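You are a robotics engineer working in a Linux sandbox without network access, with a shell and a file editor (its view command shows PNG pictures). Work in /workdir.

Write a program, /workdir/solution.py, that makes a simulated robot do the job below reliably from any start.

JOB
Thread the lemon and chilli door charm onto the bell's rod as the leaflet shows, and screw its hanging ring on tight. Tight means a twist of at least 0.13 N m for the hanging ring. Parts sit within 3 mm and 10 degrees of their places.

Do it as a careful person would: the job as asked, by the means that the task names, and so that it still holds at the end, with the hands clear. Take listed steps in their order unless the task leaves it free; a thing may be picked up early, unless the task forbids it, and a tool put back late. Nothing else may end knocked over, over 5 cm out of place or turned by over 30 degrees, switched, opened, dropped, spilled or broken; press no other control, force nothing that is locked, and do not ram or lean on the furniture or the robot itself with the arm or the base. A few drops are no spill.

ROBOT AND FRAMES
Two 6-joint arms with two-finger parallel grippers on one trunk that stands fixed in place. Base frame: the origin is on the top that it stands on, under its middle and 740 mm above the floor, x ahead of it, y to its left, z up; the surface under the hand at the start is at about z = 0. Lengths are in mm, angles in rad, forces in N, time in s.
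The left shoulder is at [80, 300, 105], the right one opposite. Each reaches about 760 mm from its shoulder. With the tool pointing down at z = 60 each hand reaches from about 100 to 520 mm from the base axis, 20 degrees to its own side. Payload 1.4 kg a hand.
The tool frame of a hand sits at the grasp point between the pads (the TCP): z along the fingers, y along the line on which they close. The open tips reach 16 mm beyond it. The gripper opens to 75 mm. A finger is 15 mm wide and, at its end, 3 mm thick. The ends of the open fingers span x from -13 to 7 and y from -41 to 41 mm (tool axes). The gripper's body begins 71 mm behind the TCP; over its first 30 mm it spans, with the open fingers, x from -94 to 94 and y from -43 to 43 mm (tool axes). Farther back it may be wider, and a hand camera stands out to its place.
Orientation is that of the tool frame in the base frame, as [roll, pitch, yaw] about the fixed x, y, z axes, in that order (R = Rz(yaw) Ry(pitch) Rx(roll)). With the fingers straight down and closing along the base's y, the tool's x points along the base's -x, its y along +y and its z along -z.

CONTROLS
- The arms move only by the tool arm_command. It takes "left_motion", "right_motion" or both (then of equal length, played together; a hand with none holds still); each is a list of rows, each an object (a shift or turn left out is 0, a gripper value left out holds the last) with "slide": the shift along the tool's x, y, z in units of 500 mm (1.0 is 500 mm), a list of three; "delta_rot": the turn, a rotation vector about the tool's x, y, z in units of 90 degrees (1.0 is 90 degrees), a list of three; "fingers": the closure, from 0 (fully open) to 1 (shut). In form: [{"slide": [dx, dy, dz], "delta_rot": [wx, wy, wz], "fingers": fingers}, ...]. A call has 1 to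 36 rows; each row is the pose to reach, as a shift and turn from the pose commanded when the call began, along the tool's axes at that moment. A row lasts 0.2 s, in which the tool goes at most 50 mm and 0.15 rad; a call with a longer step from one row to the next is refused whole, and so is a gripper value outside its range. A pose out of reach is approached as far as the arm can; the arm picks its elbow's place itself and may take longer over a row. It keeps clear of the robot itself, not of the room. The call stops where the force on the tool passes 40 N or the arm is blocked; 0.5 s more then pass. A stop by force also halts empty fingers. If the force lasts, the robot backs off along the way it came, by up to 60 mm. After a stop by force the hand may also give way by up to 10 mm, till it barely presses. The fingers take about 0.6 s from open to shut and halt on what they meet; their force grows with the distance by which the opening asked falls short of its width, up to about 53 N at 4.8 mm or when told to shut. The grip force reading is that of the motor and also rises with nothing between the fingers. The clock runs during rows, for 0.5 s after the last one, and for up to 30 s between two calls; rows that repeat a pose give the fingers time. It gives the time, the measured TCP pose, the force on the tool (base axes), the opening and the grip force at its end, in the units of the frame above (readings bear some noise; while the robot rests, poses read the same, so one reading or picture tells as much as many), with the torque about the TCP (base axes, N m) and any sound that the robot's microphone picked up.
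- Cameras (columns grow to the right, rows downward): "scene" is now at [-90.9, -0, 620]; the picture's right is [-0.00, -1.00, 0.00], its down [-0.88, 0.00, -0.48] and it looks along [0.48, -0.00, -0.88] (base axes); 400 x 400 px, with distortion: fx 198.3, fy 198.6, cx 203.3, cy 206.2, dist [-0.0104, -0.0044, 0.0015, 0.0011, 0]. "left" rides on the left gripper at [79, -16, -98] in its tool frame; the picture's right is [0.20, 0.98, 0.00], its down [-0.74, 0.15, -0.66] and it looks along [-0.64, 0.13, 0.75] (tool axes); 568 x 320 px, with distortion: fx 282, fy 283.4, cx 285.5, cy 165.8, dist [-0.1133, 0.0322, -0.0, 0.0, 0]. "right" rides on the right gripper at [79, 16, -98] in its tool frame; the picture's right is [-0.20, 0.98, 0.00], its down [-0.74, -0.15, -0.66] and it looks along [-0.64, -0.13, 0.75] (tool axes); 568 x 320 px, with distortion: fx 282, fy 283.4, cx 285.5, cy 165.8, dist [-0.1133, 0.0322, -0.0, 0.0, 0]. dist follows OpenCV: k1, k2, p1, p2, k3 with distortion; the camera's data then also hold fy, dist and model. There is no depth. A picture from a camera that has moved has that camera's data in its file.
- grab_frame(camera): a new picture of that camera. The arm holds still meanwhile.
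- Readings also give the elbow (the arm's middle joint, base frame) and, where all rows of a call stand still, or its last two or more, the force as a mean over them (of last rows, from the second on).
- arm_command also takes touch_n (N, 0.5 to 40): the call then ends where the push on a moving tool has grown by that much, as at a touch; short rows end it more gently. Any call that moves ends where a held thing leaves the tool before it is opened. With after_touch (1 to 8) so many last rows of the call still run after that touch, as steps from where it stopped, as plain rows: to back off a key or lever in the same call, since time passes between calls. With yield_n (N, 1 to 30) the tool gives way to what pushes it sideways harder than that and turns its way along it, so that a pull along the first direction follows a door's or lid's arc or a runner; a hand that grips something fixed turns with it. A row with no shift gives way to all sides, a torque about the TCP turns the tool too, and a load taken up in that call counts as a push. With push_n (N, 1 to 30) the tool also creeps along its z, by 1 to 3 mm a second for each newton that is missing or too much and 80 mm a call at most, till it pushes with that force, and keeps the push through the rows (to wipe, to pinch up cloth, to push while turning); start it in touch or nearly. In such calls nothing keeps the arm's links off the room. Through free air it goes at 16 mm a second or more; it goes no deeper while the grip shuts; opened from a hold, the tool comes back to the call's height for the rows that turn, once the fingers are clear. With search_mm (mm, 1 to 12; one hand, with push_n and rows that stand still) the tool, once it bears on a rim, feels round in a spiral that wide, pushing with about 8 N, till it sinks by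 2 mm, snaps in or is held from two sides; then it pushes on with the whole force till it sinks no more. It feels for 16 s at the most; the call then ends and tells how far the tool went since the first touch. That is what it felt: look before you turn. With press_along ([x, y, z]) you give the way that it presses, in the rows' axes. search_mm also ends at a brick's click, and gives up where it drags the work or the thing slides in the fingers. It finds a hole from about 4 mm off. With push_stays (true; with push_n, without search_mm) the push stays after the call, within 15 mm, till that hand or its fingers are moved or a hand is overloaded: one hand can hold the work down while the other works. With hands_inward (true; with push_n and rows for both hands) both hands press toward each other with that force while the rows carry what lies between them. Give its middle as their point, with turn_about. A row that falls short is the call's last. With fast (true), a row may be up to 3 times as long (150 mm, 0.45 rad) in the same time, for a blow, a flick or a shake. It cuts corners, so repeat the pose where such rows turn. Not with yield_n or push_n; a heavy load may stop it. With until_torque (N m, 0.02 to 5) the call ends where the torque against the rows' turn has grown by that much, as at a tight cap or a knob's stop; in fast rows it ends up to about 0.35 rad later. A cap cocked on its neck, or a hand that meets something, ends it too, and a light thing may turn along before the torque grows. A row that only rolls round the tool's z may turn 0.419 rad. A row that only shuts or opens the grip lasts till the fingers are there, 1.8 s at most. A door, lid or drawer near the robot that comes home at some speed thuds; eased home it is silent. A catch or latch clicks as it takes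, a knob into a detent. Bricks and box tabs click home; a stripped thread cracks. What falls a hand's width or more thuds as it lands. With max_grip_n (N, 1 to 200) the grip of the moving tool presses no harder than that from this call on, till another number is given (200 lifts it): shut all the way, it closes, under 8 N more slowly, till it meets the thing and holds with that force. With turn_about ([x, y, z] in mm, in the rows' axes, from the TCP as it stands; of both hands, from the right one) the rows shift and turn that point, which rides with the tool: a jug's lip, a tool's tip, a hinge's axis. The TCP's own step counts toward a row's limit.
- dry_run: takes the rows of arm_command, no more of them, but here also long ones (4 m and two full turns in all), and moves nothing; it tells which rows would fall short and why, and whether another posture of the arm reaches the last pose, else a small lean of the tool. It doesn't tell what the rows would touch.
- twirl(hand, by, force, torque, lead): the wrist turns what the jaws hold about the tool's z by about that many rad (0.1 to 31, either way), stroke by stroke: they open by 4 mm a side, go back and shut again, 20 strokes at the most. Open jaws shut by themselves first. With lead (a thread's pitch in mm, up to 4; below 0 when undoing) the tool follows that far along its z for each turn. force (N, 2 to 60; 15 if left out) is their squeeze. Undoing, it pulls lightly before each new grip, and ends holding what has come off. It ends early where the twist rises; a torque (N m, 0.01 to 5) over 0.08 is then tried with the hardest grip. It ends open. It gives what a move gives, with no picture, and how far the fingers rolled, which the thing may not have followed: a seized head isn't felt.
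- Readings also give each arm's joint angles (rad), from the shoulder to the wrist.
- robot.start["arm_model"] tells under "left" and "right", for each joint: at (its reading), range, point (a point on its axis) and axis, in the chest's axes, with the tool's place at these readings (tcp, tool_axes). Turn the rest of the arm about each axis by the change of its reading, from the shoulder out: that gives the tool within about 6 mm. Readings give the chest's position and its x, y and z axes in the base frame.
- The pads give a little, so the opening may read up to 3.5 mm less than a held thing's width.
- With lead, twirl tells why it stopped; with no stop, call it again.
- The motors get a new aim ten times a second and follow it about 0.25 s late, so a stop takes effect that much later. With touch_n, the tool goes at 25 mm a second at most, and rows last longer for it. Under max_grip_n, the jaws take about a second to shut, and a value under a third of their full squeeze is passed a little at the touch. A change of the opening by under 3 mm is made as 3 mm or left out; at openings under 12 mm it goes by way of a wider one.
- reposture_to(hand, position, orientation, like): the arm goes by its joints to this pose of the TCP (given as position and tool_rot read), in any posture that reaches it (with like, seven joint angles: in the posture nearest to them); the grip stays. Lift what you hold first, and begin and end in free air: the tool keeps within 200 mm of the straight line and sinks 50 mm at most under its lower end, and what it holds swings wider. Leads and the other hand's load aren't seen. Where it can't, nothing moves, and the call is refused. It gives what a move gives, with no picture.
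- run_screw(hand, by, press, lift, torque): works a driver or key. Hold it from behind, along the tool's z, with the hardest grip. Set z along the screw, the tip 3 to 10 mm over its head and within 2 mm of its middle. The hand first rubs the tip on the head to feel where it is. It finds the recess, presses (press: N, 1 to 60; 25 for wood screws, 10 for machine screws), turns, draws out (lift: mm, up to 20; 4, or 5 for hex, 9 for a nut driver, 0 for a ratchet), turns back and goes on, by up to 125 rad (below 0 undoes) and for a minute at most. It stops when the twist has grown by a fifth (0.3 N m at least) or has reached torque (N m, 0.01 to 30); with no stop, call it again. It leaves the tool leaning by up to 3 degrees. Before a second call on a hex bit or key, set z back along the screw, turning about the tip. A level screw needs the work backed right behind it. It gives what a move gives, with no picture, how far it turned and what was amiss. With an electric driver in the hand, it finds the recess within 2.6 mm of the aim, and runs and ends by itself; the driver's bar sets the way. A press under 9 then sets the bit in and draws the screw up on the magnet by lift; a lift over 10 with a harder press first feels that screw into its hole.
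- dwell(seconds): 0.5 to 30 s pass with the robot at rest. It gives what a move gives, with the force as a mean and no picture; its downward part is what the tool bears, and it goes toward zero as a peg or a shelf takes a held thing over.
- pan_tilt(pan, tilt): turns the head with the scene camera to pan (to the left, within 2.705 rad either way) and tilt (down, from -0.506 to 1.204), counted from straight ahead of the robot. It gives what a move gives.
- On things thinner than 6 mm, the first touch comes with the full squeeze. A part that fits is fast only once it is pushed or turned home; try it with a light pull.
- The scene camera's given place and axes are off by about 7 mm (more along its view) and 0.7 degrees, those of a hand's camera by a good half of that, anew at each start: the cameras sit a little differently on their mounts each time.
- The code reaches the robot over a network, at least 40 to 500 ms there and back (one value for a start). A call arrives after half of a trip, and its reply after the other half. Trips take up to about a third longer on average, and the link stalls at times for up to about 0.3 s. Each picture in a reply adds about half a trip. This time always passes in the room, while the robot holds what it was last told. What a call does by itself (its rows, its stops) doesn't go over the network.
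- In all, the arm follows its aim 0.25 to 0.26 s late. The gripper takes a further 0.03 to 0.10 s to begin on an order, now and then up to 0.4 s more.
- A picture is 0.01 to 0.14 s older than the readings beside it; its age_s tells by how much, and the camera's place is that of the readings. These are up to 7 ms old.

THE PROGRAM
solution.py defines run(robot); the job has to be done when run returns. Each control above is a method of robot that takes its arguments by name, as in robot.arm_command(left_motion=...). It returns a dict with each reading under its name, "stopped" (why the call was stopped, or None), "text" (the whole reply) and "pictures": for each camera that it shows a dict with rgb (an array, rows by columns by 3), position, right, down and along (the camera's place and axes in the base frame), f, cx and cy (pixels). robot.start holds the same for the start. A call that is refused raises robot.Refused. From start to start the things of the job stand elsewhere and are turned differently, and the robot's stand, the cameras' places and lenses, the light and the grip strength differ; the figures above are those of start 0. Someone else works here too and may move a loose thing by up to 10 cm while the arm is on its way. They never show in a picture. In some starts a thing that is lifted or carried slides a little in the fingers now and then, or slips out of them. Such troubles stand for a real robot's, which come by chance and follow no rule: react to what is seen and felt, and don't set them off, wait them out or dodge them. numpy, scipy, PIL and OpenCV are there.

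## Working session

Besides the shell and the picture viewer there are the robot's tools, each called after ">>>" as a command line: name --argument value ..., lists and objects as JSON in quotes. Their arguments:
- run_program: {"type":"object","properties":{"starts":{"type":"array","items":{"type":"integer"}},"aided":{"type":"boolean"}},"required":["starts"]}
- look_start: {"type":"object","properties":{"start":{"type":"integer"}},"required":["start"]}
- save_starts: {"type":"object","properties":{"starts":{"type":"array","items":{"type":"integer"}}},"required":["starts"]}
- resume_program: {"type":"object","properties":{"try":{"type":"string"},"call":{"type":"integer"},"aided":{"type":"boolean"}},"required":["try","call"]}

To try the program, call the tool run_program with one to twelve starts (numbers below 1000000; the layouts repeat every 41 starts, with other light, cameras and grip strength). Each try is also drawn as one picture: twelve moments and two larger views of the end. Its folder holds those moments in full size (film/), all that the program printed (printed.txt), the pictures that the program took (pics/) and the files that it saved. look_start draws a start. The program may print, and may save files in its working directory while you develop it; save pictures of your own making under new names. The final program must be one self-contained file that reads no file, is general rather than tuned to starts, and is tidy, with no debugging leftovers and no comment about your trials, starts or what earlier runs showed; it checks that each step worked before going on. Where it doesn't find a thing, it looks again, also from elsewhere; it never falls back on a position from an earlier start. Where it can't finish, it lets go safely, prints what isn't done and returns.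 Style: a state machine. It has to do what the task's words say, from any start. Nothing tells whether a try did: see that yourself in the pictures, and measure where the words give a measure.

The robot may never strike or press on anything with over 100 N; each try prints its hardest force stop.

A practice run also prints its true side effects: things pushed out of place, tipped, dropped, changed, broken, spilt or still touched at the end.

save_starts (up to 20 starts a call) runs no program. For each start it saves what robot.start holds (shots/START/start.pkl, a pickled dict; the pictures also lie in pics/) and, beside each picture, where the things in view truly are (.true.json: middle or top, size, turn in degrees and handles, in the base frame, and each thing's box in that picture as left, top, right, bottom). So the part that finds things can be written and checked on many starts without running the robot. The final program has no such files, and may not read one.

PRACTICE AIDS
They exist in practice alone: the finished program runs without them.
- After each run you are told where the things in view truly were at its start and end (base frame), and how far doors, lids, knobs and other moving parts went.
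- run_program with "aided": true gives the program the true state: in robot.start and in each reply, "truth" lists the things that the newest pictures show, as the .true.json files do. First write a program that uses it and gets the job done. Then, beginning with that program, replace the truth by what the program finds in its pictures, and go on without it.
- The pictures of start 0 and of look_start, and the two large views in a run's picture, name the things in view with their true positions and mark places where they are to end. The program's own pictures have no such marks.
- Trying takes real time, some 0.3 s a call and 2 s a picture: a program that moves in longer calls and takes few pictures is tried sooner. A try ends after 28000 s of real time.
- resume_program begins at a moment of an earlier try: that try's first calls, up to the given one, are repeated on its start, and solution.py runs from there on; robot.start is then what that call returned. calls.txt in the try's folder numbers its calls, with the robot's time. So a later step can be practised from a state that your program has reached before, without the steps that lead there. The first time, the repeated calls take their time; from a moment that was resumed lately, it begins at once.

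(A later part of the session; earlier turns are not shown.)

```bash
cd /workdir && ls && wc -l src/* && cat src/00_head.py src/10_geom.py src/20_arm.py src/30_shapes.py
```

```text
build.py
dev
mk.sh
pics
runs
shots
solution.py
src
src_bak6
src_bak7
start0
    25 src/00_head.py
   119 src/10_geom.py
   127 src/20_arm.py
   295 src/30_shapes.py
   223 src/40_vision.py
   254 src/50_room.py
   137 src/60_rig.py
   206 src/70_survey.py
   288 src/75_parts.py
   280 src/80_plan.py
   248 src/85_hands.py
   138 src/88_ring.py
   292 src/90_job.py
  2632 total
"""Thread the lemon and chilli door charm onto the bell's rod and screw its ring on tight.

The program is a state machine (class Job).  It finds the things in the pictures by fitting
their outlines, calibrates both arms on the threading block, and then takes each part in the
leaflet's order.  One hand threads the part while the other hand's camera watches the rod.

Lengths are in mm and angles in rad.  Poses are 4 x 4 matrices in the base frame.
"""
import contextlib
import enum
import itertools
from collections import namedtuple
from dataclasses import dataclass

import cv2
import numpy as np
from scipy.linalg import block_diag
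from scipy.optimize import least_squares
from scipy.sparse.csgraph import dijkstra
from scipy.spatial.distance import cdist
from scipy.spatial.transform import Rotation


class Setback(Exception):
    """A step did not work out as planned."""
# ------------------------------------------------------------------------------ geometry

X, Y, Z = np.eye(3)
DEG = np.pi / 180


def norm(v):
    return np.linalg.norm(v, axis=-1)


def dot(a, b):
    return np.sum(a * b, axis=-1)


def unit(v):
    return v / np.maximum(norm(v), 1e-12)[..., None]


def wrap(angle):
    return (angle + np.pi) % (2 * np.pi) - np.pi


def rot(axis, angle=1.0):
    """Rotation matrices for the rotation vectors axis * angle."""
    v = np.asarray(axis, float) * np.asarray(angle, float)[..., None]
    return Rotation.from_rotvec(v.reshape(-1, 3)).as_matrix().reshape(v.shape + (3,))


def rotvec(R):
    return Rotation.from_matrix(R.reshape(-1, 3, 3)).as_rotvec().reshape(R.shape[:-1])


def turned(R, v):
    return (R @ np.asarray(v, float)[..., None])[..., 0]


def angle_about(axis, a, b):
    """The turn about the axis that takes direction a toward direction b."""
    return np.arctan2(dot(axis, np.cross(a, b)), dot(a, b) - dot(a, axis) * dot(b, axis))


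def angle_between(a, b):
    return np.arctan2(norm(np.cross(a, b)), dot(a, b))


def swing(a, b):
    """The least rotation that takes direction a to direction b."""
    return rot(unit(np.cross(a, b)), angle_between(a, b))


def heading(v):
    return np.arctan2(v[..., 1], v[..., 0])


def pose(R=np.eye(3), p=(0, 0, 0)):
    R, p = np.asarray(R, float), np.asarray(p, float)
    T = np.zeros(np.broadcast_shapes(R.shape[:-2], p.shape[:-1]) + (4, 4))
    T[..., :3, :3], T[..., :3, 3], T[..., 3, 3] = R, p, 1
    return T


def pose_from_axes(axes, p):
    u, _, v = np.linalg.svd(np.array(axes, float).T)
    return pose(u @ v, p)


def axes(T):
    return T[..., :3, :3]


def place(T):
    return T[..., :3, 3]


def inverse(T):
    back = np.swapaxes(axes(T), -1, -2)
    return pose(back, -turned(back, place(T)))


def mapped(T, points):
    """Points (n, 3) or one point, given in the frame T, in T's parent frame."""
    points = np.asarray(points, float)
    if points.ndim == 1:
        return turned(axes(T), points) + place(T)
    return points @ np.swapaxes(axes(T), -1, -2) + place(T)[..., None, :]


def shifted(T, shift):
    return pose(axes(T), place(T) + shift)


def nudged(T, step):
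    """T shifted by step[:3] and turned about its own origin by step[3:]."""
    return pose(rot(step[..., 3:]) @ axes(T), place(T) + step[..., :3])


def step_between(A, B):
    """The step by which A has to be nudged to become B."""
    turn = rotvec(axes(B) @ np.swapaxes(axes(A), -1, -2))
    return np.concatenate([place(B) - place(A), turn], axis=-1)


def about(point, R):
    """The motion that turns by R about a point."""
    return pose(R, point - turned(R, point))


def tool_axes(azimuth, tilt):
    """Fingers down, then tilted toward the azimuth; they close along a level line."""
    return rot(Z, azimuth) @ rot(-Y, tilt) @ np.diag([-1.0, 1.0, -1.0])


def grid(*ranges):
    """All combinations of the ranges' values, as one flat array for each range."""
    return [values.ravel() for values in np.meshgrid(*ranges, indexing="ij")]


def ramp(value, zero, one):
    return np.clip((value - zero) / (one - zero), 0, 1)
# ------------------------------------------------------------------------------ arm model

JOINTS = [0, 1, 3, 4, 5, 6]          # the third of the seven joint readings is a dummy
FULL_OPENING = 75.0
FOOT_HALF = np.array([38.0, 102.0])  # of the plate on which an arm stands


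class Arm:
    """Kinematics of one arm, as the motors read it and as it truly stands.

    Joint angles q are always the motors' readings.  The calibration holds the joints' zero
    errors (6), the camera's mounting error (6) and the tool's error in the home posture (3).
    """

    HOME = np.array([0.007, 0.45, 1.3, 1.41, 1.566, 0.005])
    SPREAD = np.r_[np.array([0.6, 0.4, 0.4, 3.0, 1.5, 3.5]) * DEG,
                   [3.5] * 3, [0.4 * DEG] * 3, [1.5] * 3]
    SAG_PER_NM = np.array([0, 0.025, 0.015, 0.2, 0.1, 0.2]) * DEG
    PLAY = np.array([0, 0.05, 0.1, 0.2, 0.17, 0.1]) * DEG
    STIFFNESS = np.array([80.0, 80, 80, 10, 10, 10])             # N m for a rad of lag
    LINK_KG = np.array([0, 1.3, 1.0, 0.45, 0.4, 0.6])

    def __init__(self, name, start):
        self.name, self.side = name, 1 if name == "left" else -1
        model, chest = start["arm_model"][name], np.array(start["chest position"])
        self.zero = np.array(model["at"])[JOINTS]
        self.limits = np.array(model["range"])[JOINTS]
        self.point = np.array(model["point"])[JOINTS] + chest
        self.axis = unit(np.array(model["axis"])[JOINTS])
        self.flange = pose_from_axes(model["tool_axes"], model["tcp"] + chest)
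        p = self.point
        stretched = self.zero[2] - angle_about(self.axis[1], p[2] - p[1], p[3] - p[2])
        self.limits[2, 0] = stretched + 0.15           # keeps off the elbow's singularity
        self.limits[4] += [0.2, -0.2]                  # and off the wrist's
        self.wrist = p[4] + self.axis[4] * dot(p[5] - p[4], self.axis[4])
        self.mass_at = np.array([p[0], (p[1] + p[2]) / 2, (p[2] + p[3]) / 2, (p[3] + p[4]) / 2,
                                 p[5], mapped(self.flange, [-35, 0, -90])])
        self.note(start)
        self.mount = inverse(self.read) @ camera_pose(start["pictures"][name])
        self.aim = self.read                           # the pose last commanded
        self.set_calibration(np.zeros(15))
        self.foot = pose(p=p[0] * [1, 1, 0])
        self.parked = self.q                           # where it waits while the other arm works
        self.load = None                               # the part in the fingers
        self.grasp = None                              # its pose in the tool frame
        self.held_width = None                         # the opening as it read when it was gripped
        self.way_out = []                              # poses that lead out of close quarters

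    def note(self, reply):
        R = Rotation.from_euler("xyz", reply[self.name + "_tool_rot"]).as_matrix()
        self.read = pose(R, reply[self.name + "_position"])
        self.q = self.angles(self.read)
        self.width = reply[self.name + "_width"]
        self.force = np.array(reply[self.name + "_wrist_force"])
        self.torque = np.array(reply[self.name + "_wrist_torque"])

    def links(self, q):
        """The motion of each link from the model's posture to q."""
        motions = about(self.point, rot(self.axis, q - self.zero))
        for j in range(1, 6):
            motions[..., j, :, :] = motions[..., j - 1, :, :] @ motions[..., j, :, :]
        return motions

    def reading(self, q):
        return self.links(q)[..., 5, :, :] @ self.flange

    def angles(self, T):
        """The joint angles for a read pose; out of reach, the elbow's is beyond its limit."""
        p, a, n = self.point, self.axis, self.axis[1]
        G = T @ inverse(self.flange)
        wrist = mapped(G, self.wrist) - p[0]
        d1 = angle_about(a[0], self.wrist - p[0], wrist)
        R, wrist = rot(a[0], -d1) @ axes(G), p[0] + turned(rot(a[0], -d1), wrist)
        last = turned(R, a[5])
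        pitch = angle_about(n, np.cross(n, a[5]), np.cross(n, last))
        d5 = angle_about(a[4], a[5], turned(rot(n, -pitch), last))
        d6 = angle_about(a[5], n, turned(rot(a[4], -d5) @ rot(n, -pitch) @ R, n))
        span = wrist + turned(rot(n, pitch), p[3] - self.wrist) - p[1]
        upper, fore = p[2] - p[1], p[3] - p[2]
        cos = (dot(span, span) - upper @ upper - fore @ fore) / (2 * norm(upper) * norm(fore))
        d3 = np.arccos(np.clip(cos, -1, 1)) - angle_about(n, upper, fore)
        d2 = angle_about(n, upper + turned(rot(n, d3), fore), span)
        return wrap(self.zero + np.stack([d1, d2, d3, pitch - d2 - d3, d5, d6], axis=-1))

    def leeway(self, q):
        """The least angle between a joint and its limit."""
        return np.minimum(q - self.limits[:, 0], self.limits[:, 1] - q).min(axis=-1)

    def sag(self, q):
        """How far the joints give under the arm's own weight, unseen by the motors."""
        links = self.links(q)
        R, t = axes(links), place(links)
        weight = -9.81e-3 * self.LINK_KG[:, None] * Z
        beyond = np.triu(np.ones((6, 6)))
        moment = beyond @ np.cross(turned(R, self.mass_at) + t, weight)
        moment -= np.cross(turned(R, self.point) + t, beyond @ weight)
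        torque = dot(turned(R, self.axis), moment)
        return self.SAG_PER_NM * torque + self.PLAY * np.tanh(torque / 0.15)

    def set_calibration(self, values):
        self.calibration, self.offset = values, values[:6]
        drift = place(self.reading(self.HOME + self.offset) - self.reading(self.HOME))
        self.base = pose(p=values[12:] - drift)
        self.lens = self.mount @ pose(rot(values[9:12]), values[6:9])

    def true_links(self, q):
        return self.base @ self.links(q + self.offset + self.sag(q))

    def tool(self, q=None):
        """The true pose of the tool."""
        return self.true_links(self.q if q is None else q)[..., 5, :, :] @ self.flange

    def solve(self, T):
        """The readings at which the tool truly stands at T."""
        q = self.angles(inverse(self.base) @ T) - self.offset
        return q - self.sag(q)

    def pushing(self, q, point, force):
        """The command under which the soft arm, held at q, exerts a force at a point."""
        links = self.true_links(q)
        lever = point - turned(axes(links), self.point) - place(links)
        torque = dot(turned(axes(links), self.axis), np.cross(lever, force[..., None, :])) / 1000
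        return q + torque / self.STIFFNESS


def camera_pose(picture):
    return pose_from_axes([picture[k] for k in ("right", "down", "along")], picture["position"])
# ------------------------------------------------------------------------------ colours
# Each function tells from 0 to 1 how well white-balanced pixels match a material.

def tints(rgb):
    """Log ratios of red and of blue to green, and the brightness (the table's is about 1)."""
    logs = np.log(rgb + 0.03)
    return logs[..., 0] - logs[..., 1], logs[..., 2] - logs[..., 1], rgb[..., 1]


def yellow(rgb):
    r, b, _ = tints(rgb)
    return ramp(b, -0.45, -0.75) * ramp(r, 0.30, 0.20) * ramp(r, -0.25, -0.12)


def brass(rgb):
    r, b, _ = tints(rgb)
    return ramp(b + r, -0.22, -0.42) * ramp(r, 0.02, 0.10) * ramp(r, 0.65, 0.5)


def wood(rgb):
    r, b, _ = tints(rgb)
    return ramp(r, 0.09, 0.18) * ramp(r, 0.8, 0.6) * ramp(b + r, -0.5, -0.3) * ramp(b, 0.05, -0.05)


def red(rgb):
    r, b, _ = tints(rgb)
    return ramp(r + b, 0.25, 0.5) * ramp(r, 0.3, 0.5)


def green(rgb):
    r, b, _ = tints(rgb)
    return ramp(r, -0.12, -0.3) * ramp(b, -0.1, -0.3)


def steel(rgb):
    r, b, _ = tints(rgb)
    return ramp(b - r, -0.05, 0.1)


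def shade(rgb):
    return ramp(rgb[..., 1], 0.6, 0.3)


def pitch_dark(rgb):
    return ramp(rgb[..., 1], 0.2, 0.08)


def black(rgb):
    r, b, v = tints(rgb)
    return ramp(v, 0.55, 0.38) * ramp(np.abs(r), 0.22, 0.12) * ramp(b, -0.2, -0.08)


# ------------------------------------------------------------------------------ shapes

class Shape:
    """A union of convex pieces of one colour; each piece is given by its corners.

    A flat mark on a surface is seen only from the side that it is facing.
    """

    def __init__(self, colour, pieces, facing=None):
        self.colour, self.corners, self.facing = colour, np.vstack(pieces), facing
        ends = np.cumsum([len(piece) for piece in pieces])
        self.pieces = np.split(np.arange(ends[-1]), ends[:-1])


def box(low, high):
    return np.array(list(itertools.product(*zip(low, high))), float)


def slab(half, top, bevel=0.7):
    return np.vstack([box([*-half, bevel], [*half, top - bevel]),
                      box([*(bevel - half), 0], [*(half - bevel), top])])


def hoop(middle, normal, radius, count=24):
    across = turned(swing(Z, normal), X) if normal[2] > -0.999 else X
    spokes = turned(rot(unit(normal), np.arange(count) * 2 * np.pi / count), across)
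    return np.asarray(middle, float) + radius * spokes


def lathe(*profile, count=32):
    """A convex solid of revolution about z from (radius, z) pairs."""
    return np.vstack([hoop(z * Z, Z, radius, count) for radius, z in profile])


def tube(spine):
    """Convex pieces along a spine of (x, y, z, radius) rows."""
    spine = np.array(spine, float)
    ahead = unit(np.gradient(spine[:, :3], axis=0))
    hoops = [hoop(row[:3], way, row[3], 16) for row, way in zip(spine, ahead)]
    return [np.vstack(pair) for pair in zip(hoops, hoops[1:])]


def mouths(colour, radius, half):
    """The two dark ends of a hole along z."""
    return [Shape(colour, [hoop(half * end, Z, radius)], end) for end in (Z, -Z)]


def balls_along(a, b, radius, count):
    return np.c_[np.linspace(a, b, count), np.full(count, radius)]


def moved_balls(T, balls):
    middles = mapped(T, balls[:, :3])
    return np.concatenate([middles, np.broadcast_to(balls[:, 3:], middles.shape[:-1] + (1,))], -1)


# ------------------------------------------------------------------------------ the things
# Block, board, tray and leaflet have their origin on the table and y toward the back wall.

TABLE_HALF, TABLE_MIDDLE = np.array([700.0, 400.0]), 25 * Y           # in the block's frame
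BLOCK_HALF, BLOCK_TOP = np.array([65.0, 65.0]), 20.0
BOARD_HALF, BOARD_TOP = np.array([85.0, 80.0]), 10.0
TRAY_HALF, TRAY_FLOOR, TRAY_RIM = np.array([85.0, 120.0]), 4.0, 12.0
BELL_TOP, ROD_TOP = 60.0, 208.0
BLOCK = [Shape(wood, [slab(BLOCK_HALF, BLOCK_TOP), lathe((37, BLOCK_TOP), (37, 28))])]
BOARD = [Shape(wood, [slab(BOARD_HALF, BOARD_TOP)])]
TRAY = [Shape(steel, [np.vstack([hoop([*(corner * (TRAY_HALF - 12)), z], Z, radius)
                                 for corner in itertools.product((1, -1), (1, -1))
                                 for z, radius in [(0, 9), (11, 12)]])])]
PEG_BALLS = np.array([[x, y, z, 3.5] for x, y in [(-40, 35), (45, 35), (0, -45)]
                      for z in (15, 21)])
BELL_BALLS = np.vstack([[[0, 0, 28, 28], [0, 0, 43, 20]],
                        np.c_[hoop(20 * Z, Z, 30, 16), np.full(16, 9)]])
ROD_BALLS = balls_along(BELL_TOP * Z, (ROD_TOP - 3) * Z, 3.5, 28)

# The card leans back.  Its print, as cells of little (+) and much (#) ink, identifies it.
LEAFLET_SIZE, LEAFLET_FOOT, LEAFLET_LEAN = np.array([420.0, 297.0]), -96.0, 30.5 * DEG
LEAFLET_CARD = pose(rot(X, -LEAFLET_LEAN), LEAFLET_FOOT * Y)
LEAFLET_PRINT = """
    .++.+.+++.+.....++++......................
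    .++++++++.+.++++++#+......................
    .+.......+.....##+.....+#+.....++#......+.
    ...............++......+.........+........
    ............#+......##......#+......++....
    ............#+.....+##......#.......#+....
    ....+.......+.......+.......#.......#+....
    ....##......##......++......#+......##....
    .+.....+++.....++#.....+.#.....++.........
    .+...............+............++..........
    ....#+......#+......++.......+............
    ...+##......##......##......+#............
    ....#+......#+......++....................
    ....#+......#+......++.....+#++...........
    .....................+++.+###++...........
    ..........#+.................+##+.........
    .........###+.............+.########+.....
    ..........##.............############.....
    ..........##.............###########......
    ..........##................######........
    ..........+...................++..........""".split()


def rod_shapes(bare_from):
    return [Shape(brass, [lathe((2.5, bare_from), (2.5, ROD_TOP - 3), (1, ROD_TOP), count=16)])]


# A part has its origin in the middle of its hole, and the hole along z.
#   shapes, mouths: what is seen of it      balls: what it fills
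#   core: balls that touch its outline from whatever side it is seen, the fattest first
#   half: half the hole's length            rests: its poses when it lies on a flat top
#   round: whether it looks the same when spun about its hole or turned end for end
@dataclass(eq=False)
class Kind:
    name: str
    shapes: list
    mouths: list
    balls: np.ndarray
    core: np.ndarray
    half: float
    rests: np.ndarray
    round: bool


POD = np.array([[-30.8, 2.7, 0, 4.2], [-27.8, 2.6, 0, 7.2], [-20.8, 1.7, 0, 8.4],
                [-10.8, 0.8, 0, 8.2], [1.2, 0.3, 0, 8.4], [11.2, 0.7, 0, 8.0],
                [21.2, 1.9, 0, 7.0], [31.2, 3.8, 0, 5.2], [41.2, 6.4, 0, 3.1],
                [52.4, 10.2, 0, 0.7]])
STEM = np.array([[-31.5, 2.2, 0, 2.9], [-38, 3.8, 0, 2.0], [-44.5, 9.5, 0, 1.7]])
EYE_MIDDLE = 20.8 * Z
EYE = np.array([[*(EYE_MIDDLE + 12.1 * rot(Y, a)[:, 2]), 2.8]
                for a in np.arange(-1, 26) * 15 * DEG])


def resting(*rows):
    """Poses from a height, a tilt about x and a spin about the hole."""
    height, tilt, spin = np.array(rows, float).T
    return pose(rot(X, tilt * DEG) @ rot(Z, spin * DEG), height[:, None] * Z)


def chilli(name, colour):
    pod = [np.clip(piece, [-99, -99, -7], [99, 99, 7]) for piece in tube(POD)]
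    balls = np.vstack([POD, STEM, (POD[2:-1] + POD[3:]) / 2])
    balls[:, 3] = np.clip(balls[:, 3], 2, 7.5)
    return Kind(name, [Shape(colour, pod), Shape(green, tube(STEM))], [], balls,
                POD[[4, 1, 2, 3, 5, 6, 7, 8, 9]], 7.0,
                resting((7, 0, 0), (9, -56, 0), (9, -124, 0), (7, 180, 0)), False)


BEAD = Kind("coal bead", [Shape(black, [lathe((6, -8), (11.5, -4), (11.5, 4), (6, 8))])],
            mouths(pitch_dark, 3.7, 7.2), np.c_[hoop(0 * Z, Z, 4.5, 6), np.full(6, 7.7)],
            np.array([[0, 0, 0, 10.3]]), 8.0,
            resting((8, 0, 0), (10.5, 45, 0), (11.3, 90, 0)), True)
LEMON = Kind("lemon", [Shape(yellow, [lathe(*[(22.65 * np.cos(a) ** 0.85, 25.7 * np.sin(a))
                                              for a in np.linspace(-1.38, 1.38, 17)])])],
             mouths(shade, 3.7, 23.8), balls_along(-3 * Z, 3 * Z, 22.5, 2),
             np.array([[0, 0, 0, 22.6]]), 25.0,
             resting((25, 0, 0), (24, 50, 0), (22.4, 90, 0)), True)
CHILLIES = GREEN, RED = chilli("green chilli", green), chilli("red chilli", red)
RING = Kind("hanging ring", [Shape(brass, [lathe((7.45, -6.5), (7.45, 7.2))] + tube(EYE)[1:-1])],
            [], np.vstack([[[0, 0, 0, 7.6]], EYE[1:-2:2]]),
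            np.vstack([[[0, 0, 0, 7.2]], EYE[1:-2:2]]), 6.5,
            resting((8.4, 100, 0), (8.6, 78, 0), (14, 120, 0), (11, 105, 45), (11, 105, -45)),
            False)
KINDS = [LEMON, RED, GREEN, RING, BEAD]

# The leaflet's steps: the part, the height at which its middle comes to rest on the rod, and for
# a chilli its turn about the rod, as the leaflet's view from above shows it.
Step = namedtuple("Step", "kind seat yaw")
STEPS = [Step(BEAD, 68.0, None), Step(LEMON, 101.0, None), Step(GREEN, 133.0, 1 * DEG),
         Step(RED, 147.0, 170 * DEG), Step(GREEN, 161.0, 15.5 * DEG),
         Step(RED, 175.0, 186.5 * DEG), Step(GREEN, 189.0, -7 * DEG), Step(RING, 205.5, None)]
RING_DRAG = -3 * DEG                  # how far the ring takes the top chilli along as it seats
TIGHT_NM = 0.13
FLIP, HALF_TURN = pose(rot(X, np.pi)), pose(rot(Z, np.pi))


def look_alikes(kind, count):
    """Turns of a part that change nothing; count is the number of spins for a round one."""
    if not kind.round:
        return np.array([np.eye(4), HALF_TURN][:1 + (kind is RING)])
    spins = pose(rot(Z, np.arange(count) * 2 * np.pi / count))
    return np.concatenate([spins, spins @ FLIP])


class Part:
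    def __init__(self, kind, T, score=0.0):
        self.kind, self.pose, self.score = kind, T, score
        self.sunk = 0.0               # how much lower than that it seemed to lie

    def balls(self):
        return moved_balls(self.pose, self.kind.balls)

    def roll(self):
        """How far a chilli is rolled about its length; 0 if it lies about right side up."""
        roll = np.arctan2(self.pose[2, 1], self.pose[2, 2])
        return roll if self.kind in CHILLIES and abs(roll) > 22 * DEG else 0.0


# ------------------------------------------------------------------------------ the hands

def finger_pieces(width):
    """The convex pieces of both fingers' ends in the tool frame, as the own camera sees them."""
    sections = [(14.8, -5.3, 6.55, 0.0, 2.9, 2.9), (-10.6, -28.4, 5.95, 0.85, 7.8, 3.1),
                (-57.2, -71.0, 5.2, 5.2, 28.0, 11.2)]
    pieces = []
    for side in (1, -1):
        cuts = [[[x, side * (width / 2 + y), z]
                 for x, y in [(far, inner), (near, inner), (near, outer), (far, far_outer)]]
                for z, far, near, inner, outer, far_outer in sections]
        pieces += [np.vstack(pair) for pair in zip(cuts, cuts[1:])]
    return pieces


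def hand_pieces(width):
    """Convex pieces that take in all of the hand that can show in a picture."""
    roots = [np.vstack([box([-75, side * (width / 2 + 5), -72], [9, side * (width / 2 + 18), -57]),
                        box([-20, side * (width / 2 + 5), -72], [9, side * (width / 2 + 31), -54])])
             for side in (1, -1)]
    return finger_pieces(width) + roots + [box([-85, -48, -90], [12, 48, -70])]


def finger_balls():
    """Balls that fill a finger whose inner face is at y = 0."""
    rows = []
    for z, radius in [(14.5, 1.5), (10, 2), (5, 2.5), (-1, 3.2), (-8, 4), (-17, 5.5), (-28, 8),
                      (-42, 11.5), (-58, 16)]:
        far = np.interp(z, [-46, -41, -30, -15.5, 16], [-99, -80, -55, -36, -4.5]) + 0.7 * radius
        near = 7 - 0.7 * radius
        count = int((near - far) / max(1.7 * radius, 4.5)) + 2
        rows.append(balls_along([far, radius, z], [near, radius, z], radius, count))
    return np.vstack(rows)


FINGER_BALLS = finger_balls()


def hand_balls(side, width):
    finger = FINGER_BALLS + [0, width / 2, 0, 0]
    rail = [[x, y, -81, 17] for x in (-85, -58, -30, -3) for y in (-30, 0, 30)]
    motor = [[-44, 0, z, 33] for z in (-112, -135)]
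    stalk = balls_along([-10, -5 * side, -130], [70, -15 * side, -110], 8, 7)
    return np.vstack([finger, finger * [1, -1, 1, 1], rail, motor, stalk,
                      [[86, -17.4 * side, -106, 17]]])
```

```bash
cd /workdir && cat src/50_room.py src/60_rig.py
```

```text
# ------------------------------------------------------------------------------ free space

SAFE_HEIGHT = 55.0                   # with the travel margin, this clears all that lies about
TRAVEL_MARGIN = 12.0
ARM_MARGIN = 12.0                    # the robot refuses to bring its arms nearer to each other
TABLE_SPOTS = np.stack(grid(np.arange(-100, 680, 40.0), np.arange(-680, 681, 40.0), [0.0]), axis=1)


def arm_balls(arm, q, width=None, carried=None, as_read=False):
    """Balls (n, m, 4) that fill an arm and its hand in the postures q (n, 6).

    Opening and load are the present ones, unless a width and carried balls are given.
    """
    links = arm.links(q) if as_read else arm.true_links(q)
    if width is None and arm.load is not None:
        carried = moved_balls(arm.grasp, arm.load.kind.balls)
    hand = hand_balls(arm.side, arm.width if width is None else width)
    if carried is not None:
        hand = np.vstack([hand, carried])
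    p = arm.point
    limbs = [(1, balls_along(0.7 * p[1] + 0.3 * p[2], p[2], 44, 5)),
             (2, balls_along(p[2], p[3], 40, 7)), (3, balls_along(p[3], p[4], 43, 3)),
             (4, balls_along(p[4], arm.wrist, 37, 2)[1:])]
    return np.concatenate([moved_balls(links[:, j], balls) for j, balls in limbs]
                          + [moved_balls(links[:, 5] @ arm.flange, hand)], axis=1)


def corner_gap(a, b):
    """Distance from a square corner, given the distances beyond its two faces."""
    return np.hypot(np.maximum(a, 0), np.maximum(b, 0)) + np.minimum(np.maximum(a, b), 0)


def slab_gap(T, half, top, points, rounding=0.0):
    """Distance of points from a slab that lies on the table."""
    x, y, z = np.moveaxis(mapped(inverse(T), points), -1, 0)
    aside = corner_gap(np.abs(x) - half[0] + rounding, np.abs(y) - half[1] + rounding)
    return corner_gap(aside - rounding, z - top)


def ball_gap(balls, others):
    """The least gap between each set of balls (n, m, 4) and the other balls (k, 4)."""
    gaps = np.full(len(balls), 999.0)
    for i, own in enumerate(balls):
        low, high = own[:, :3].min(axis=0) - 110, own[:, :3].max(axis=0) + 110
        near = others[np.all((others[:, :3] > low) & (others[:, :3] < high), axis=1)]
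        if len(near):
            gaps[i] = np.min(cdist(own[:, :3], near[:, :3]) - own[:, 3:] - near[:, 3])
    return gaps


def sight_gap(eyes, point, balls):
    """How far the lines of sight from the eyes to a point keep from the balls."""
    offsets = balls[:, :3] - point
    along = np.maximum(unit(eyes - point) @ offsets.T, 0)
    return np.min(np.sqrt(np.abs(dot(offsets, offsets) - along ** 2)) - balls[:, 3], axis=-1)


class Room:
    """Where the things stand, and how far a posture keeps from them."""

    def __init__(self, arms):
        self.arms = arms
        self.block = self.rod = self.board = self.tray = self.leaflet = None
        self.loose = []               # parts that lie about
        self.threaded = []            # parts on the rod, from the bottom up
        self.seen = np.zeros(len(TABLE_SPOTS), bool)
        self.caution = 0.0            # more room round the robot itself, after it refused a move

    def other(self, arm):
        return self.arms[arm is self.arms[0]]

    def forget(self, part):
        """Drop a part from the list; the table round it has to be looked at anew."""
        self.loose = [other for other in self.loose if other is not part]
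        self.seen &= norm(TABLE_SPOTS - place(part.pose)) > 160

    def on_table(self, points, margin=0):
        offset = mapped(inverse(self.block), points) - TABLE_MIDDLE
        return np.all(np.abs(offset[..., :2]) < TABLE_HALF - margin, axis=-1)

    def wall_gap(self, points):
        """Distance from the walls that may stand behind the table and at its ends."""
        x, y, _ = np.moveaxis(mapped(inverse(self.block), points) - TABLE_MIDDLE, -1, 0)
        return np.minimum(TABLE_HALF[0] - np.abs(x), TABLE_HALF[1] - y)

    def leaflet_gap(self, points):
        x, y, z = np.moveaxis(mapped(inverse(self.leaflet), points), -1, 0)
        face = z * np.sin(LEAFLET_LEAN) - (y - LEAFLET_FOOT) * np.cos(LEAFLET_LEAN)
        return np.maximum.reduce([face, np.abs(x) - LEAFLET_SIZE[0] / 2, z - 265])

    def floor(self, point):
        """The height of what lies under a point."""
        tops = [(self.block, BLOCK_HALF, BLOCK_TOP), (self.board, BOARD_HALF, BOARD_TOP),
                (self.tray, TRAY_HALF, TRAY_FLOOR)]
        return max([0.0] + [top for T, half, top in tops
                            if T is not None and slab_gap(T, half, 999, point) < 0])

    def depth_of(self, part):
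        """How deep a part seems to reach into what it lies on."""
        return max(self.floor(ball[:3]) + ball[3] - ball[2] for ball in part.balls())

    def gap(self, balls, floor=0.0, skip=()):
        """The least gap between each set of balls and the things, but for those to skip."""
        points = balls[..., :3]
        x, y, z = np.moveaxis(points, -1, 0)
        gaps = [z - floor, self.wall_gap(points) - 20, x + 200, np.hypot(x + 15, y) - 50,
                self.leaflet_gap(points) - 6, slab_gap(self.block, BLOCK_HALF, BLOCK_TOP, points)]
        others = [moved_balls(self.block, BELL_BALLS)]
        for arm in self.arms:
            gaps += [slab_gap(arm.foot, FOOT_HALF, 22, points),
                     slab_gap(arm.foot, (42, 48), 70, points)]
        if self.board is not None:
            gaps.append(slab_gap(self.board, BOARD_HALF, BOARD_TOP, points))
            others.append(moved_balls(self.board, PEG_BALLS))
        if self.tray is not None:
            hollow = np.minimum(-slab_gap(self.tray, TRAY_HALF - 7, 999, points), z - TRAY_FLOOR)
            gaps.append(np.maximum(slab_gap(self.tray, TRAY_HALF, TRAY_RIM, points, 10), hollow))
        if "rod" not in skip:
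            others.append(moved_balls(self.rod, ROD_BALLS))
        others += [part.balls() for part in self.loose + self.threaded if part not in skip]
        solid = (np.minimum.reduce(gaps) - balls[..., 3]).min(axis=-1)
        return np.minimum(solid, ball_gap(balls, np.vstack(others)))

    def robot_gap(self, arm, balls, other_q):
        """How far an arm keeps from itself and from the other one in any of its postures.

        The robot refuses moves by its readings, so the balls are to be those as read.
        """
        other = self.other(arm)
        own, others = (balls_along(*each.point[:2], 59, 2) for each in (arm, other))
        others = np.vstack([others, *arm_balls(other, np.atleast_2d(other_q), as_read=True)])
        upper_arm = norm(balls[:, 15:, None, :3] - balls[:, None, :4, :3]) - balls[:, 15:, 3:] - 40
        foot = slab_gap(arm.foot, FOOT_HALF, 67, balls[:, 12:, :3]) - balls[:, 12:, 3] - 5
        gaps = [ball_gap(balls[:, 12:], own), upper_arm.min(axis=(1, 2)), foot.min(axis=1),
                ball_gap(balls, others) - ARM_MARGIN]
        return np.minimum.reduce(gaps) - self.caution

    def clearance(self, arm, q, other_q=None):
        """How far the arm keeps from everything when it travels through the postures q."""
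        other_q = self.other(arm).q if other_q is None else other_q
        gap = np.minimum(self.gap(arm_balls(arm, q), SAFE_HEIGHT),
                         self.robot_gap(arm, arm_balls(arm, q, as_read=True), other_q))
        return np.where(arm.leeway(q) > 0.015, gap, -999)

    def spare(self, arm, q, width, skip, carried=None, slack=0.0):
        """The room to spare in close work, beyond a margin that grows away from the fingertips.

        Slack narrows the margin; at 1 the fingertips may brush things.  The other arm is taken
        to be parked.
        """
        balls, read = (arm_balls(arm, q, width, carried, as_read) for as_read in (False, True))
        tips = mapped(arm.tool(q), 12 * Z)[:, None]
        margin = np.clip(0.06 * (norm(balls[..., :3] - tips) - width / 2), 0.4, 10)
        balls[..., 3] += margin - slack * (0.4 * margin + 2)
        return np.minimum(self.gap(balls, -slack, skip),
                          self.robot_gap(arm, read, self.other(arm).parked) - 9 + 6 * slack)

    def choose_parking(self):
        """Give each arm a posture out to its side, clear of the walls."""
        for arm in self.arms:
            outward = np.arange(50, 121, 10) * DEG * arm.side
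            spots = place(arm.foot) + turned(rot(Z, outward), [250, 0, 170])
            q = arm.solve(pose(tool_axes(outward, 25 * DEG), spots))
            arm.parked = q[np.argmax(np.minimum(self.gap(arm_balls(arm, q)[:, 4:]), 40))]

    def move_block(self, T):
        """Note that the block stands at T, with all that is on it."""
        motion = T @ inverse(self.block)
        self.block, self.rod = T, motion @ self.rod
        for part in self.threaded:
            part.pose = motion @ part.pose

    def on_rod(self, height, yaw):
        """Poses on the rod; the yaw counts from the block's x axis."""
        return pose(axes(self.block) @ rot(Z, yaw), mapped(self.rod, np.multiply.outer(height, Z)))

    def yaw_of(self, T):
        return wrap(heading(T[:3, 0]) - heading(self.block[:3, 0]))

    def open_spots(self, part, radius, unseen=False):
        """Points on the table that were seen empty, with that much room round them."""
        spots = TABLE_SPOTS[(self.seen | unseen) & self.on_table(TABLE_SPOTS, 140)]
        balls = np.c_[spots + 3 * Z, np.full(len(spots), radius)][:, None]
        return spots[self.gap(balls, -999, [part]) > 0]

    def route(self, arm, start, goal, rng):
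        """Postures between which straight joint moves lead freely from start to goal."""
        nodes = np.vstack([start, goal])
        needs = np.minimum(self.clearance(arm, nodes) - 1.5, TRAVEL_MARGIN)

        def is_free(i, j):
            way = joint_line(arm, nodes[i], nodes[j], 12, 0.07)
            from_ends = (np.abs(way[:, None] - nodes[:2]) * JOINT_LEVER).sum(axis=-1)
            need = np.minimum(TRAVEL_MARGIN, (needs + 0.1 * from_ends).min(axis=1))
            return all(np.all(self.clearance(arm, way[k::4]) > need[k::4])
                       for k in range(min(4, len(way))))

        if is_free(0, 1):
            return nodes
        for count in (150, 500):
            nodes = np.vstack([nodes[:2], self.waypoints(arm, start, goal, count, rng)])
            cost = norm((nodes[:, None] - nodes) * JOINT_LEVER) + 40
            cost[0, 1] = cost[1, 0] = 0
            passed = set()
            for _ in range(2 * count):
                before = dijkstra(cost, indices=1, return_predecessors=True)[1]
                if before[0] < 0:
                    break
                path = [0]
                while path[-1] != 1:
                    path.append(before[path[-1]])
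                for i, j in zip(path, path[1:]):
                    if (i, j) not in passed and not is_free(i, j):
                        cost[i, j] = cost[j, i] = 0
                        break
                    passed.add((i, j))
                else:
                    return nodes[path]
        raise Setback(f"no free way for the {arm.name} arm")

    def waypoints(self, arm, start, goal, count, rng):
        ends = np.array([start, goal])
        share = rng.uniform(0, 1, (count, 1))
        a, b = place(arm.tool(ends))
        p = a + share * (b - a) + rng.normal(0, 70, (count, 3))
        p[:, 2] = rng.uniform(90, 330, count)
        azimuth = heading(p - arm.point[0]) + rng.uniform(-1.2, 1.2, count)
        q = np.vstack([arm.solve(pose(tool_axes(azimuth, rng.uniform(0, 1.4, count)), p)),
                       ends[rng.integers(2, size=count // 2)]
                       + rng.normal(0, 0.2, (count // 2, 6))])
        q = q[arm.leeway(q) > 0.03]
        return q[self.clearance(arm, q) > TRAVEL_MARGIN + 3]


JOINT_LEVER = np.array([400, 400, 300, 220, 180, 120])       # mm of travel for a rad, roughly


def step_count(A, B, mm, rad):
    step = step_between(A, B)
    return int(max(norm(step[:3]) / mm, norm(step[3:]) / rad)) + 1


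def straight_line(A, B, mm, rad):
    """Poses from A (left out) to B in steps no longer than given."""
    count = step_count(A, B, mm, rad)
    return nudged(A, np.arange(1, count + 1)[:, None] / count * step_between(A, B))


def joint_line(arm, a, b, mm, rad):
    """Postures from a (left out) to b, in steps of the tool no longer than about those given."""
    rough = arm.reading(np.linspace(a, b, 9))
    steps = step_between(rough[:-1], rough[1:])
    count = int(8 * max(norm(steps[:, :3]).max() / mm, norm(steps[:, 3:]).max() / rad)) + 1
    return np.linspace(a, b, count + 1)[1:]
# ------------------------------------------------------------------------------ moving and looking

# A fading shake at the end of a move frees the joints from their friction.
SETTLING = np.array([(1 - k / 10) * np.array([np.cos(2.1 * k), np.sin(2.1 * k),
                                              np.cos(1.6 * k + 1)]) for k in range(1, 11)])
GRIP_N = 25


class Rig:
    """The robot's controls, in terms of true poses and free paths."""

    def __init__(self, robot):
        self.robot = robot
        self.arms = [Arm("left", robot.start), Arm("right", robot.start)]
        self.room = Room(self.arms)
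        self.gains = {name: white_balance(picture)
                      for name, picture in robot.start["pictures"].items()}
        self.rng = np.random.default_rng(0)
        self.stop = None              # why the last call ended early

    def command(self, arm, rows, **options):
        """One call for one arm.  Returns whether it ran to its end."""
        try:
            reply = self.robot.arm_command(**{arm.name + "_motion": rows}, **options)
        except self.robot.Refused as refusal:
            raise Setback(f"a move was refused: {refusal}") from refusal
        for each in self.arms:
            each.note(reply)
        short = [key for key in reply if "out of reach" in key]
        self.stop = reply["stopped"] or (short[0] if short else None)
        if self.stop:
            arm.aim = arm.read
        if "would meet" in reply["text"]:
            self.room.caution = min(self.room.caution + 6, 18)
        return not self.stop

    def play(self, arm, q, shake=0.0, **options):
        """Go through the postures q, a row for each; shake is the settling's size in mm."""
        poses = arm.reading(np.atleast_2d(q))
        if np.any(shake):
            poses = np.concatenate([poses, shifted(poses[-1], shake * SETTLING)])
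        for part in np.array_split(poses, len(poses) // 31 + 1):
            steps = inverse(arm.aim) @ part
            rows = [{"slide": list(shift / 500), "delta_rot": list(turn / (np.pi / 2))}
                    for shift, turn in zip(place(steps), rotvec(axes(steps)))]
            if not self.command(arm, rows, **options):
                return False
            arm.aim = part[-1]
        if np.min(shake) >= 1:
            arm.aim = nudged(arm.aim, 0.5 * step_between(arm.aim, arm.read))
        return True

    def aimed_at(self, arm):
        """The true pose that the last command stands for."""
        return arm.tool(arm.angles(arm.aim))

    def glide(self, arm, *goals, mm=12.0, rad=0.06, shake=0.0, **options):
        """Move the tool in straight lines.  Returns whether it got to the last goal."""
        corners = [self.aimed_at(arm), *goals]
        q = arm.solve(np.concatenate([straight_line(a, b, mm, rad)
                                      for a, b in zip(corners, corners[1:])]))
        if arm.leeway(q).min() < -0.02:
            raise Setback(f"a straight move is out of the {arm.name} arm's reach")
        return self.play(arm, q, shake, **options)

    def withdraw(self, arm):
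        """Take a hand out of close quarters, by the way that was noted when it went in."""
        if arm.way_out and not self.glide(arm, *arm.way_out, mm=8):
            del arm.way_out[:-1]
            raise Setback(f"the {arm.name} arm was stopped: {self.stop}")
        arm.way_out = []

    def travel(self, arm, goal, shake=1.5):
        """Go to a posture along a free path."""
        self.withdraw(arm)
        nodes = self.room.route(arm, arm.angles(arm.aim), goal, self.rng)
        way = np.vstack([joint_line(arm, a, b, 28, 0.1) for a, b in zip(nodes, nodes[1:])])
        if not self.play(arm, way, shake):
            passed = np.vstack([nodes[0], way])[:np.argmin(norm(way - arm.q)) + 1]
            arm.way_out = list(arm.tool(passed[:-4:-1]))
            raise Setback(f"the {arm.name} arm was stopped: {self.stop}")

    def set_opening(self, arm, width):
        closure = float(np.clip(1 - width / FULL_OPENING, 0, 1))
        self.command(arm, [{"fingers": closure}])

    def grip(self, arm, force=GRIP_N):
        self.command(arm, [{"fingers": 1.0}], max_grip_n=force)

    def park(self, arm):
        """Put the arm out to its side, clear of the other arm and of the scene camera's view."""
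        if np.abs(arm.parked - arm.q).max() > 0.05:
            self.travel(arm, arm.parked, shake=0)

    def look(self, arm):
        picture = self.robot.grab_frame(camera=arm.name)["pictures"][arm.name]
        view = View(picture, arm.tool() @ arm.lens, self.gains[arm.name])
        hand = [mapped(arm.tool(), piece) for piece in hand_pieces(arm.width)]
        view.hidden = view.cover(hand, 3)
        return view

    def look_from_head(self):
        picture = self.robot.grab_frame(camera="scene")["pictures"]["scene"]
        return View(picture, camera_pose(picture), self.gains["scene"])

    def turn_head(self, pan, tilt):
        self.robot.pan_tilt(pan=pan, tilt=tilt)

    def viewpoints(self, arm, target, distances, tilts, below=(10, 22), aside=12, count=600):
        """Random postures in which the hand's camera sees a point beyond the fingertips.

        The ranges give its distance, the tool's tilt, and how many degrees the point lies below
        the camera's axis and to its side.
        """
        uniform = self.rng.uniform
        azimuth = heading(target - arm.point[0]) + uniform(-1.9, 1.9, count)
        R = tool_axes(azimuth, uniform(*tilts, count) * DEG)
        sight = unit(np.c_[np.tan(uniform(-aside, aside, count) * DEG),
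                           -np.tan(uniform(*below, count) * DEG), np.ones(count)])
        in_tool = mapped(arm.lens, sight * uniform(*distances, (count, 1)))
        q = arm.solve(pose(R, target - turned(R, in_tool)))
        return q[arm.leeway(q) > 0.05]

    def would_show(self, arm, q, points):
        """Whether the points would show beside the open fingers, in each of the postures q."""
        view = View(self.robot.start["pictures"][arm.name], arm.lens, self.gains[arm.name])
        view.hidden = view.cover(hand_pieces(FULL_OPENING), 14)
        return view.shows(view.pixels(mapped(inverse(arm.tool(q)), points)), 14)

    def first_free(self, arm, q, merit, other_q=None):
        """Of the postures q, the best that keeps clear; the other arm may be given postures."""
        for group in np.array_split(q[np.argsort(-merit)], len(q) // 20 + 1):
            if len(group):
                free = self.room.clearance(arm, group, other_q) > TRAVEL_MARGIN + 3
                if free.any():
                    return group[np.argmax(free)]
        return None
```

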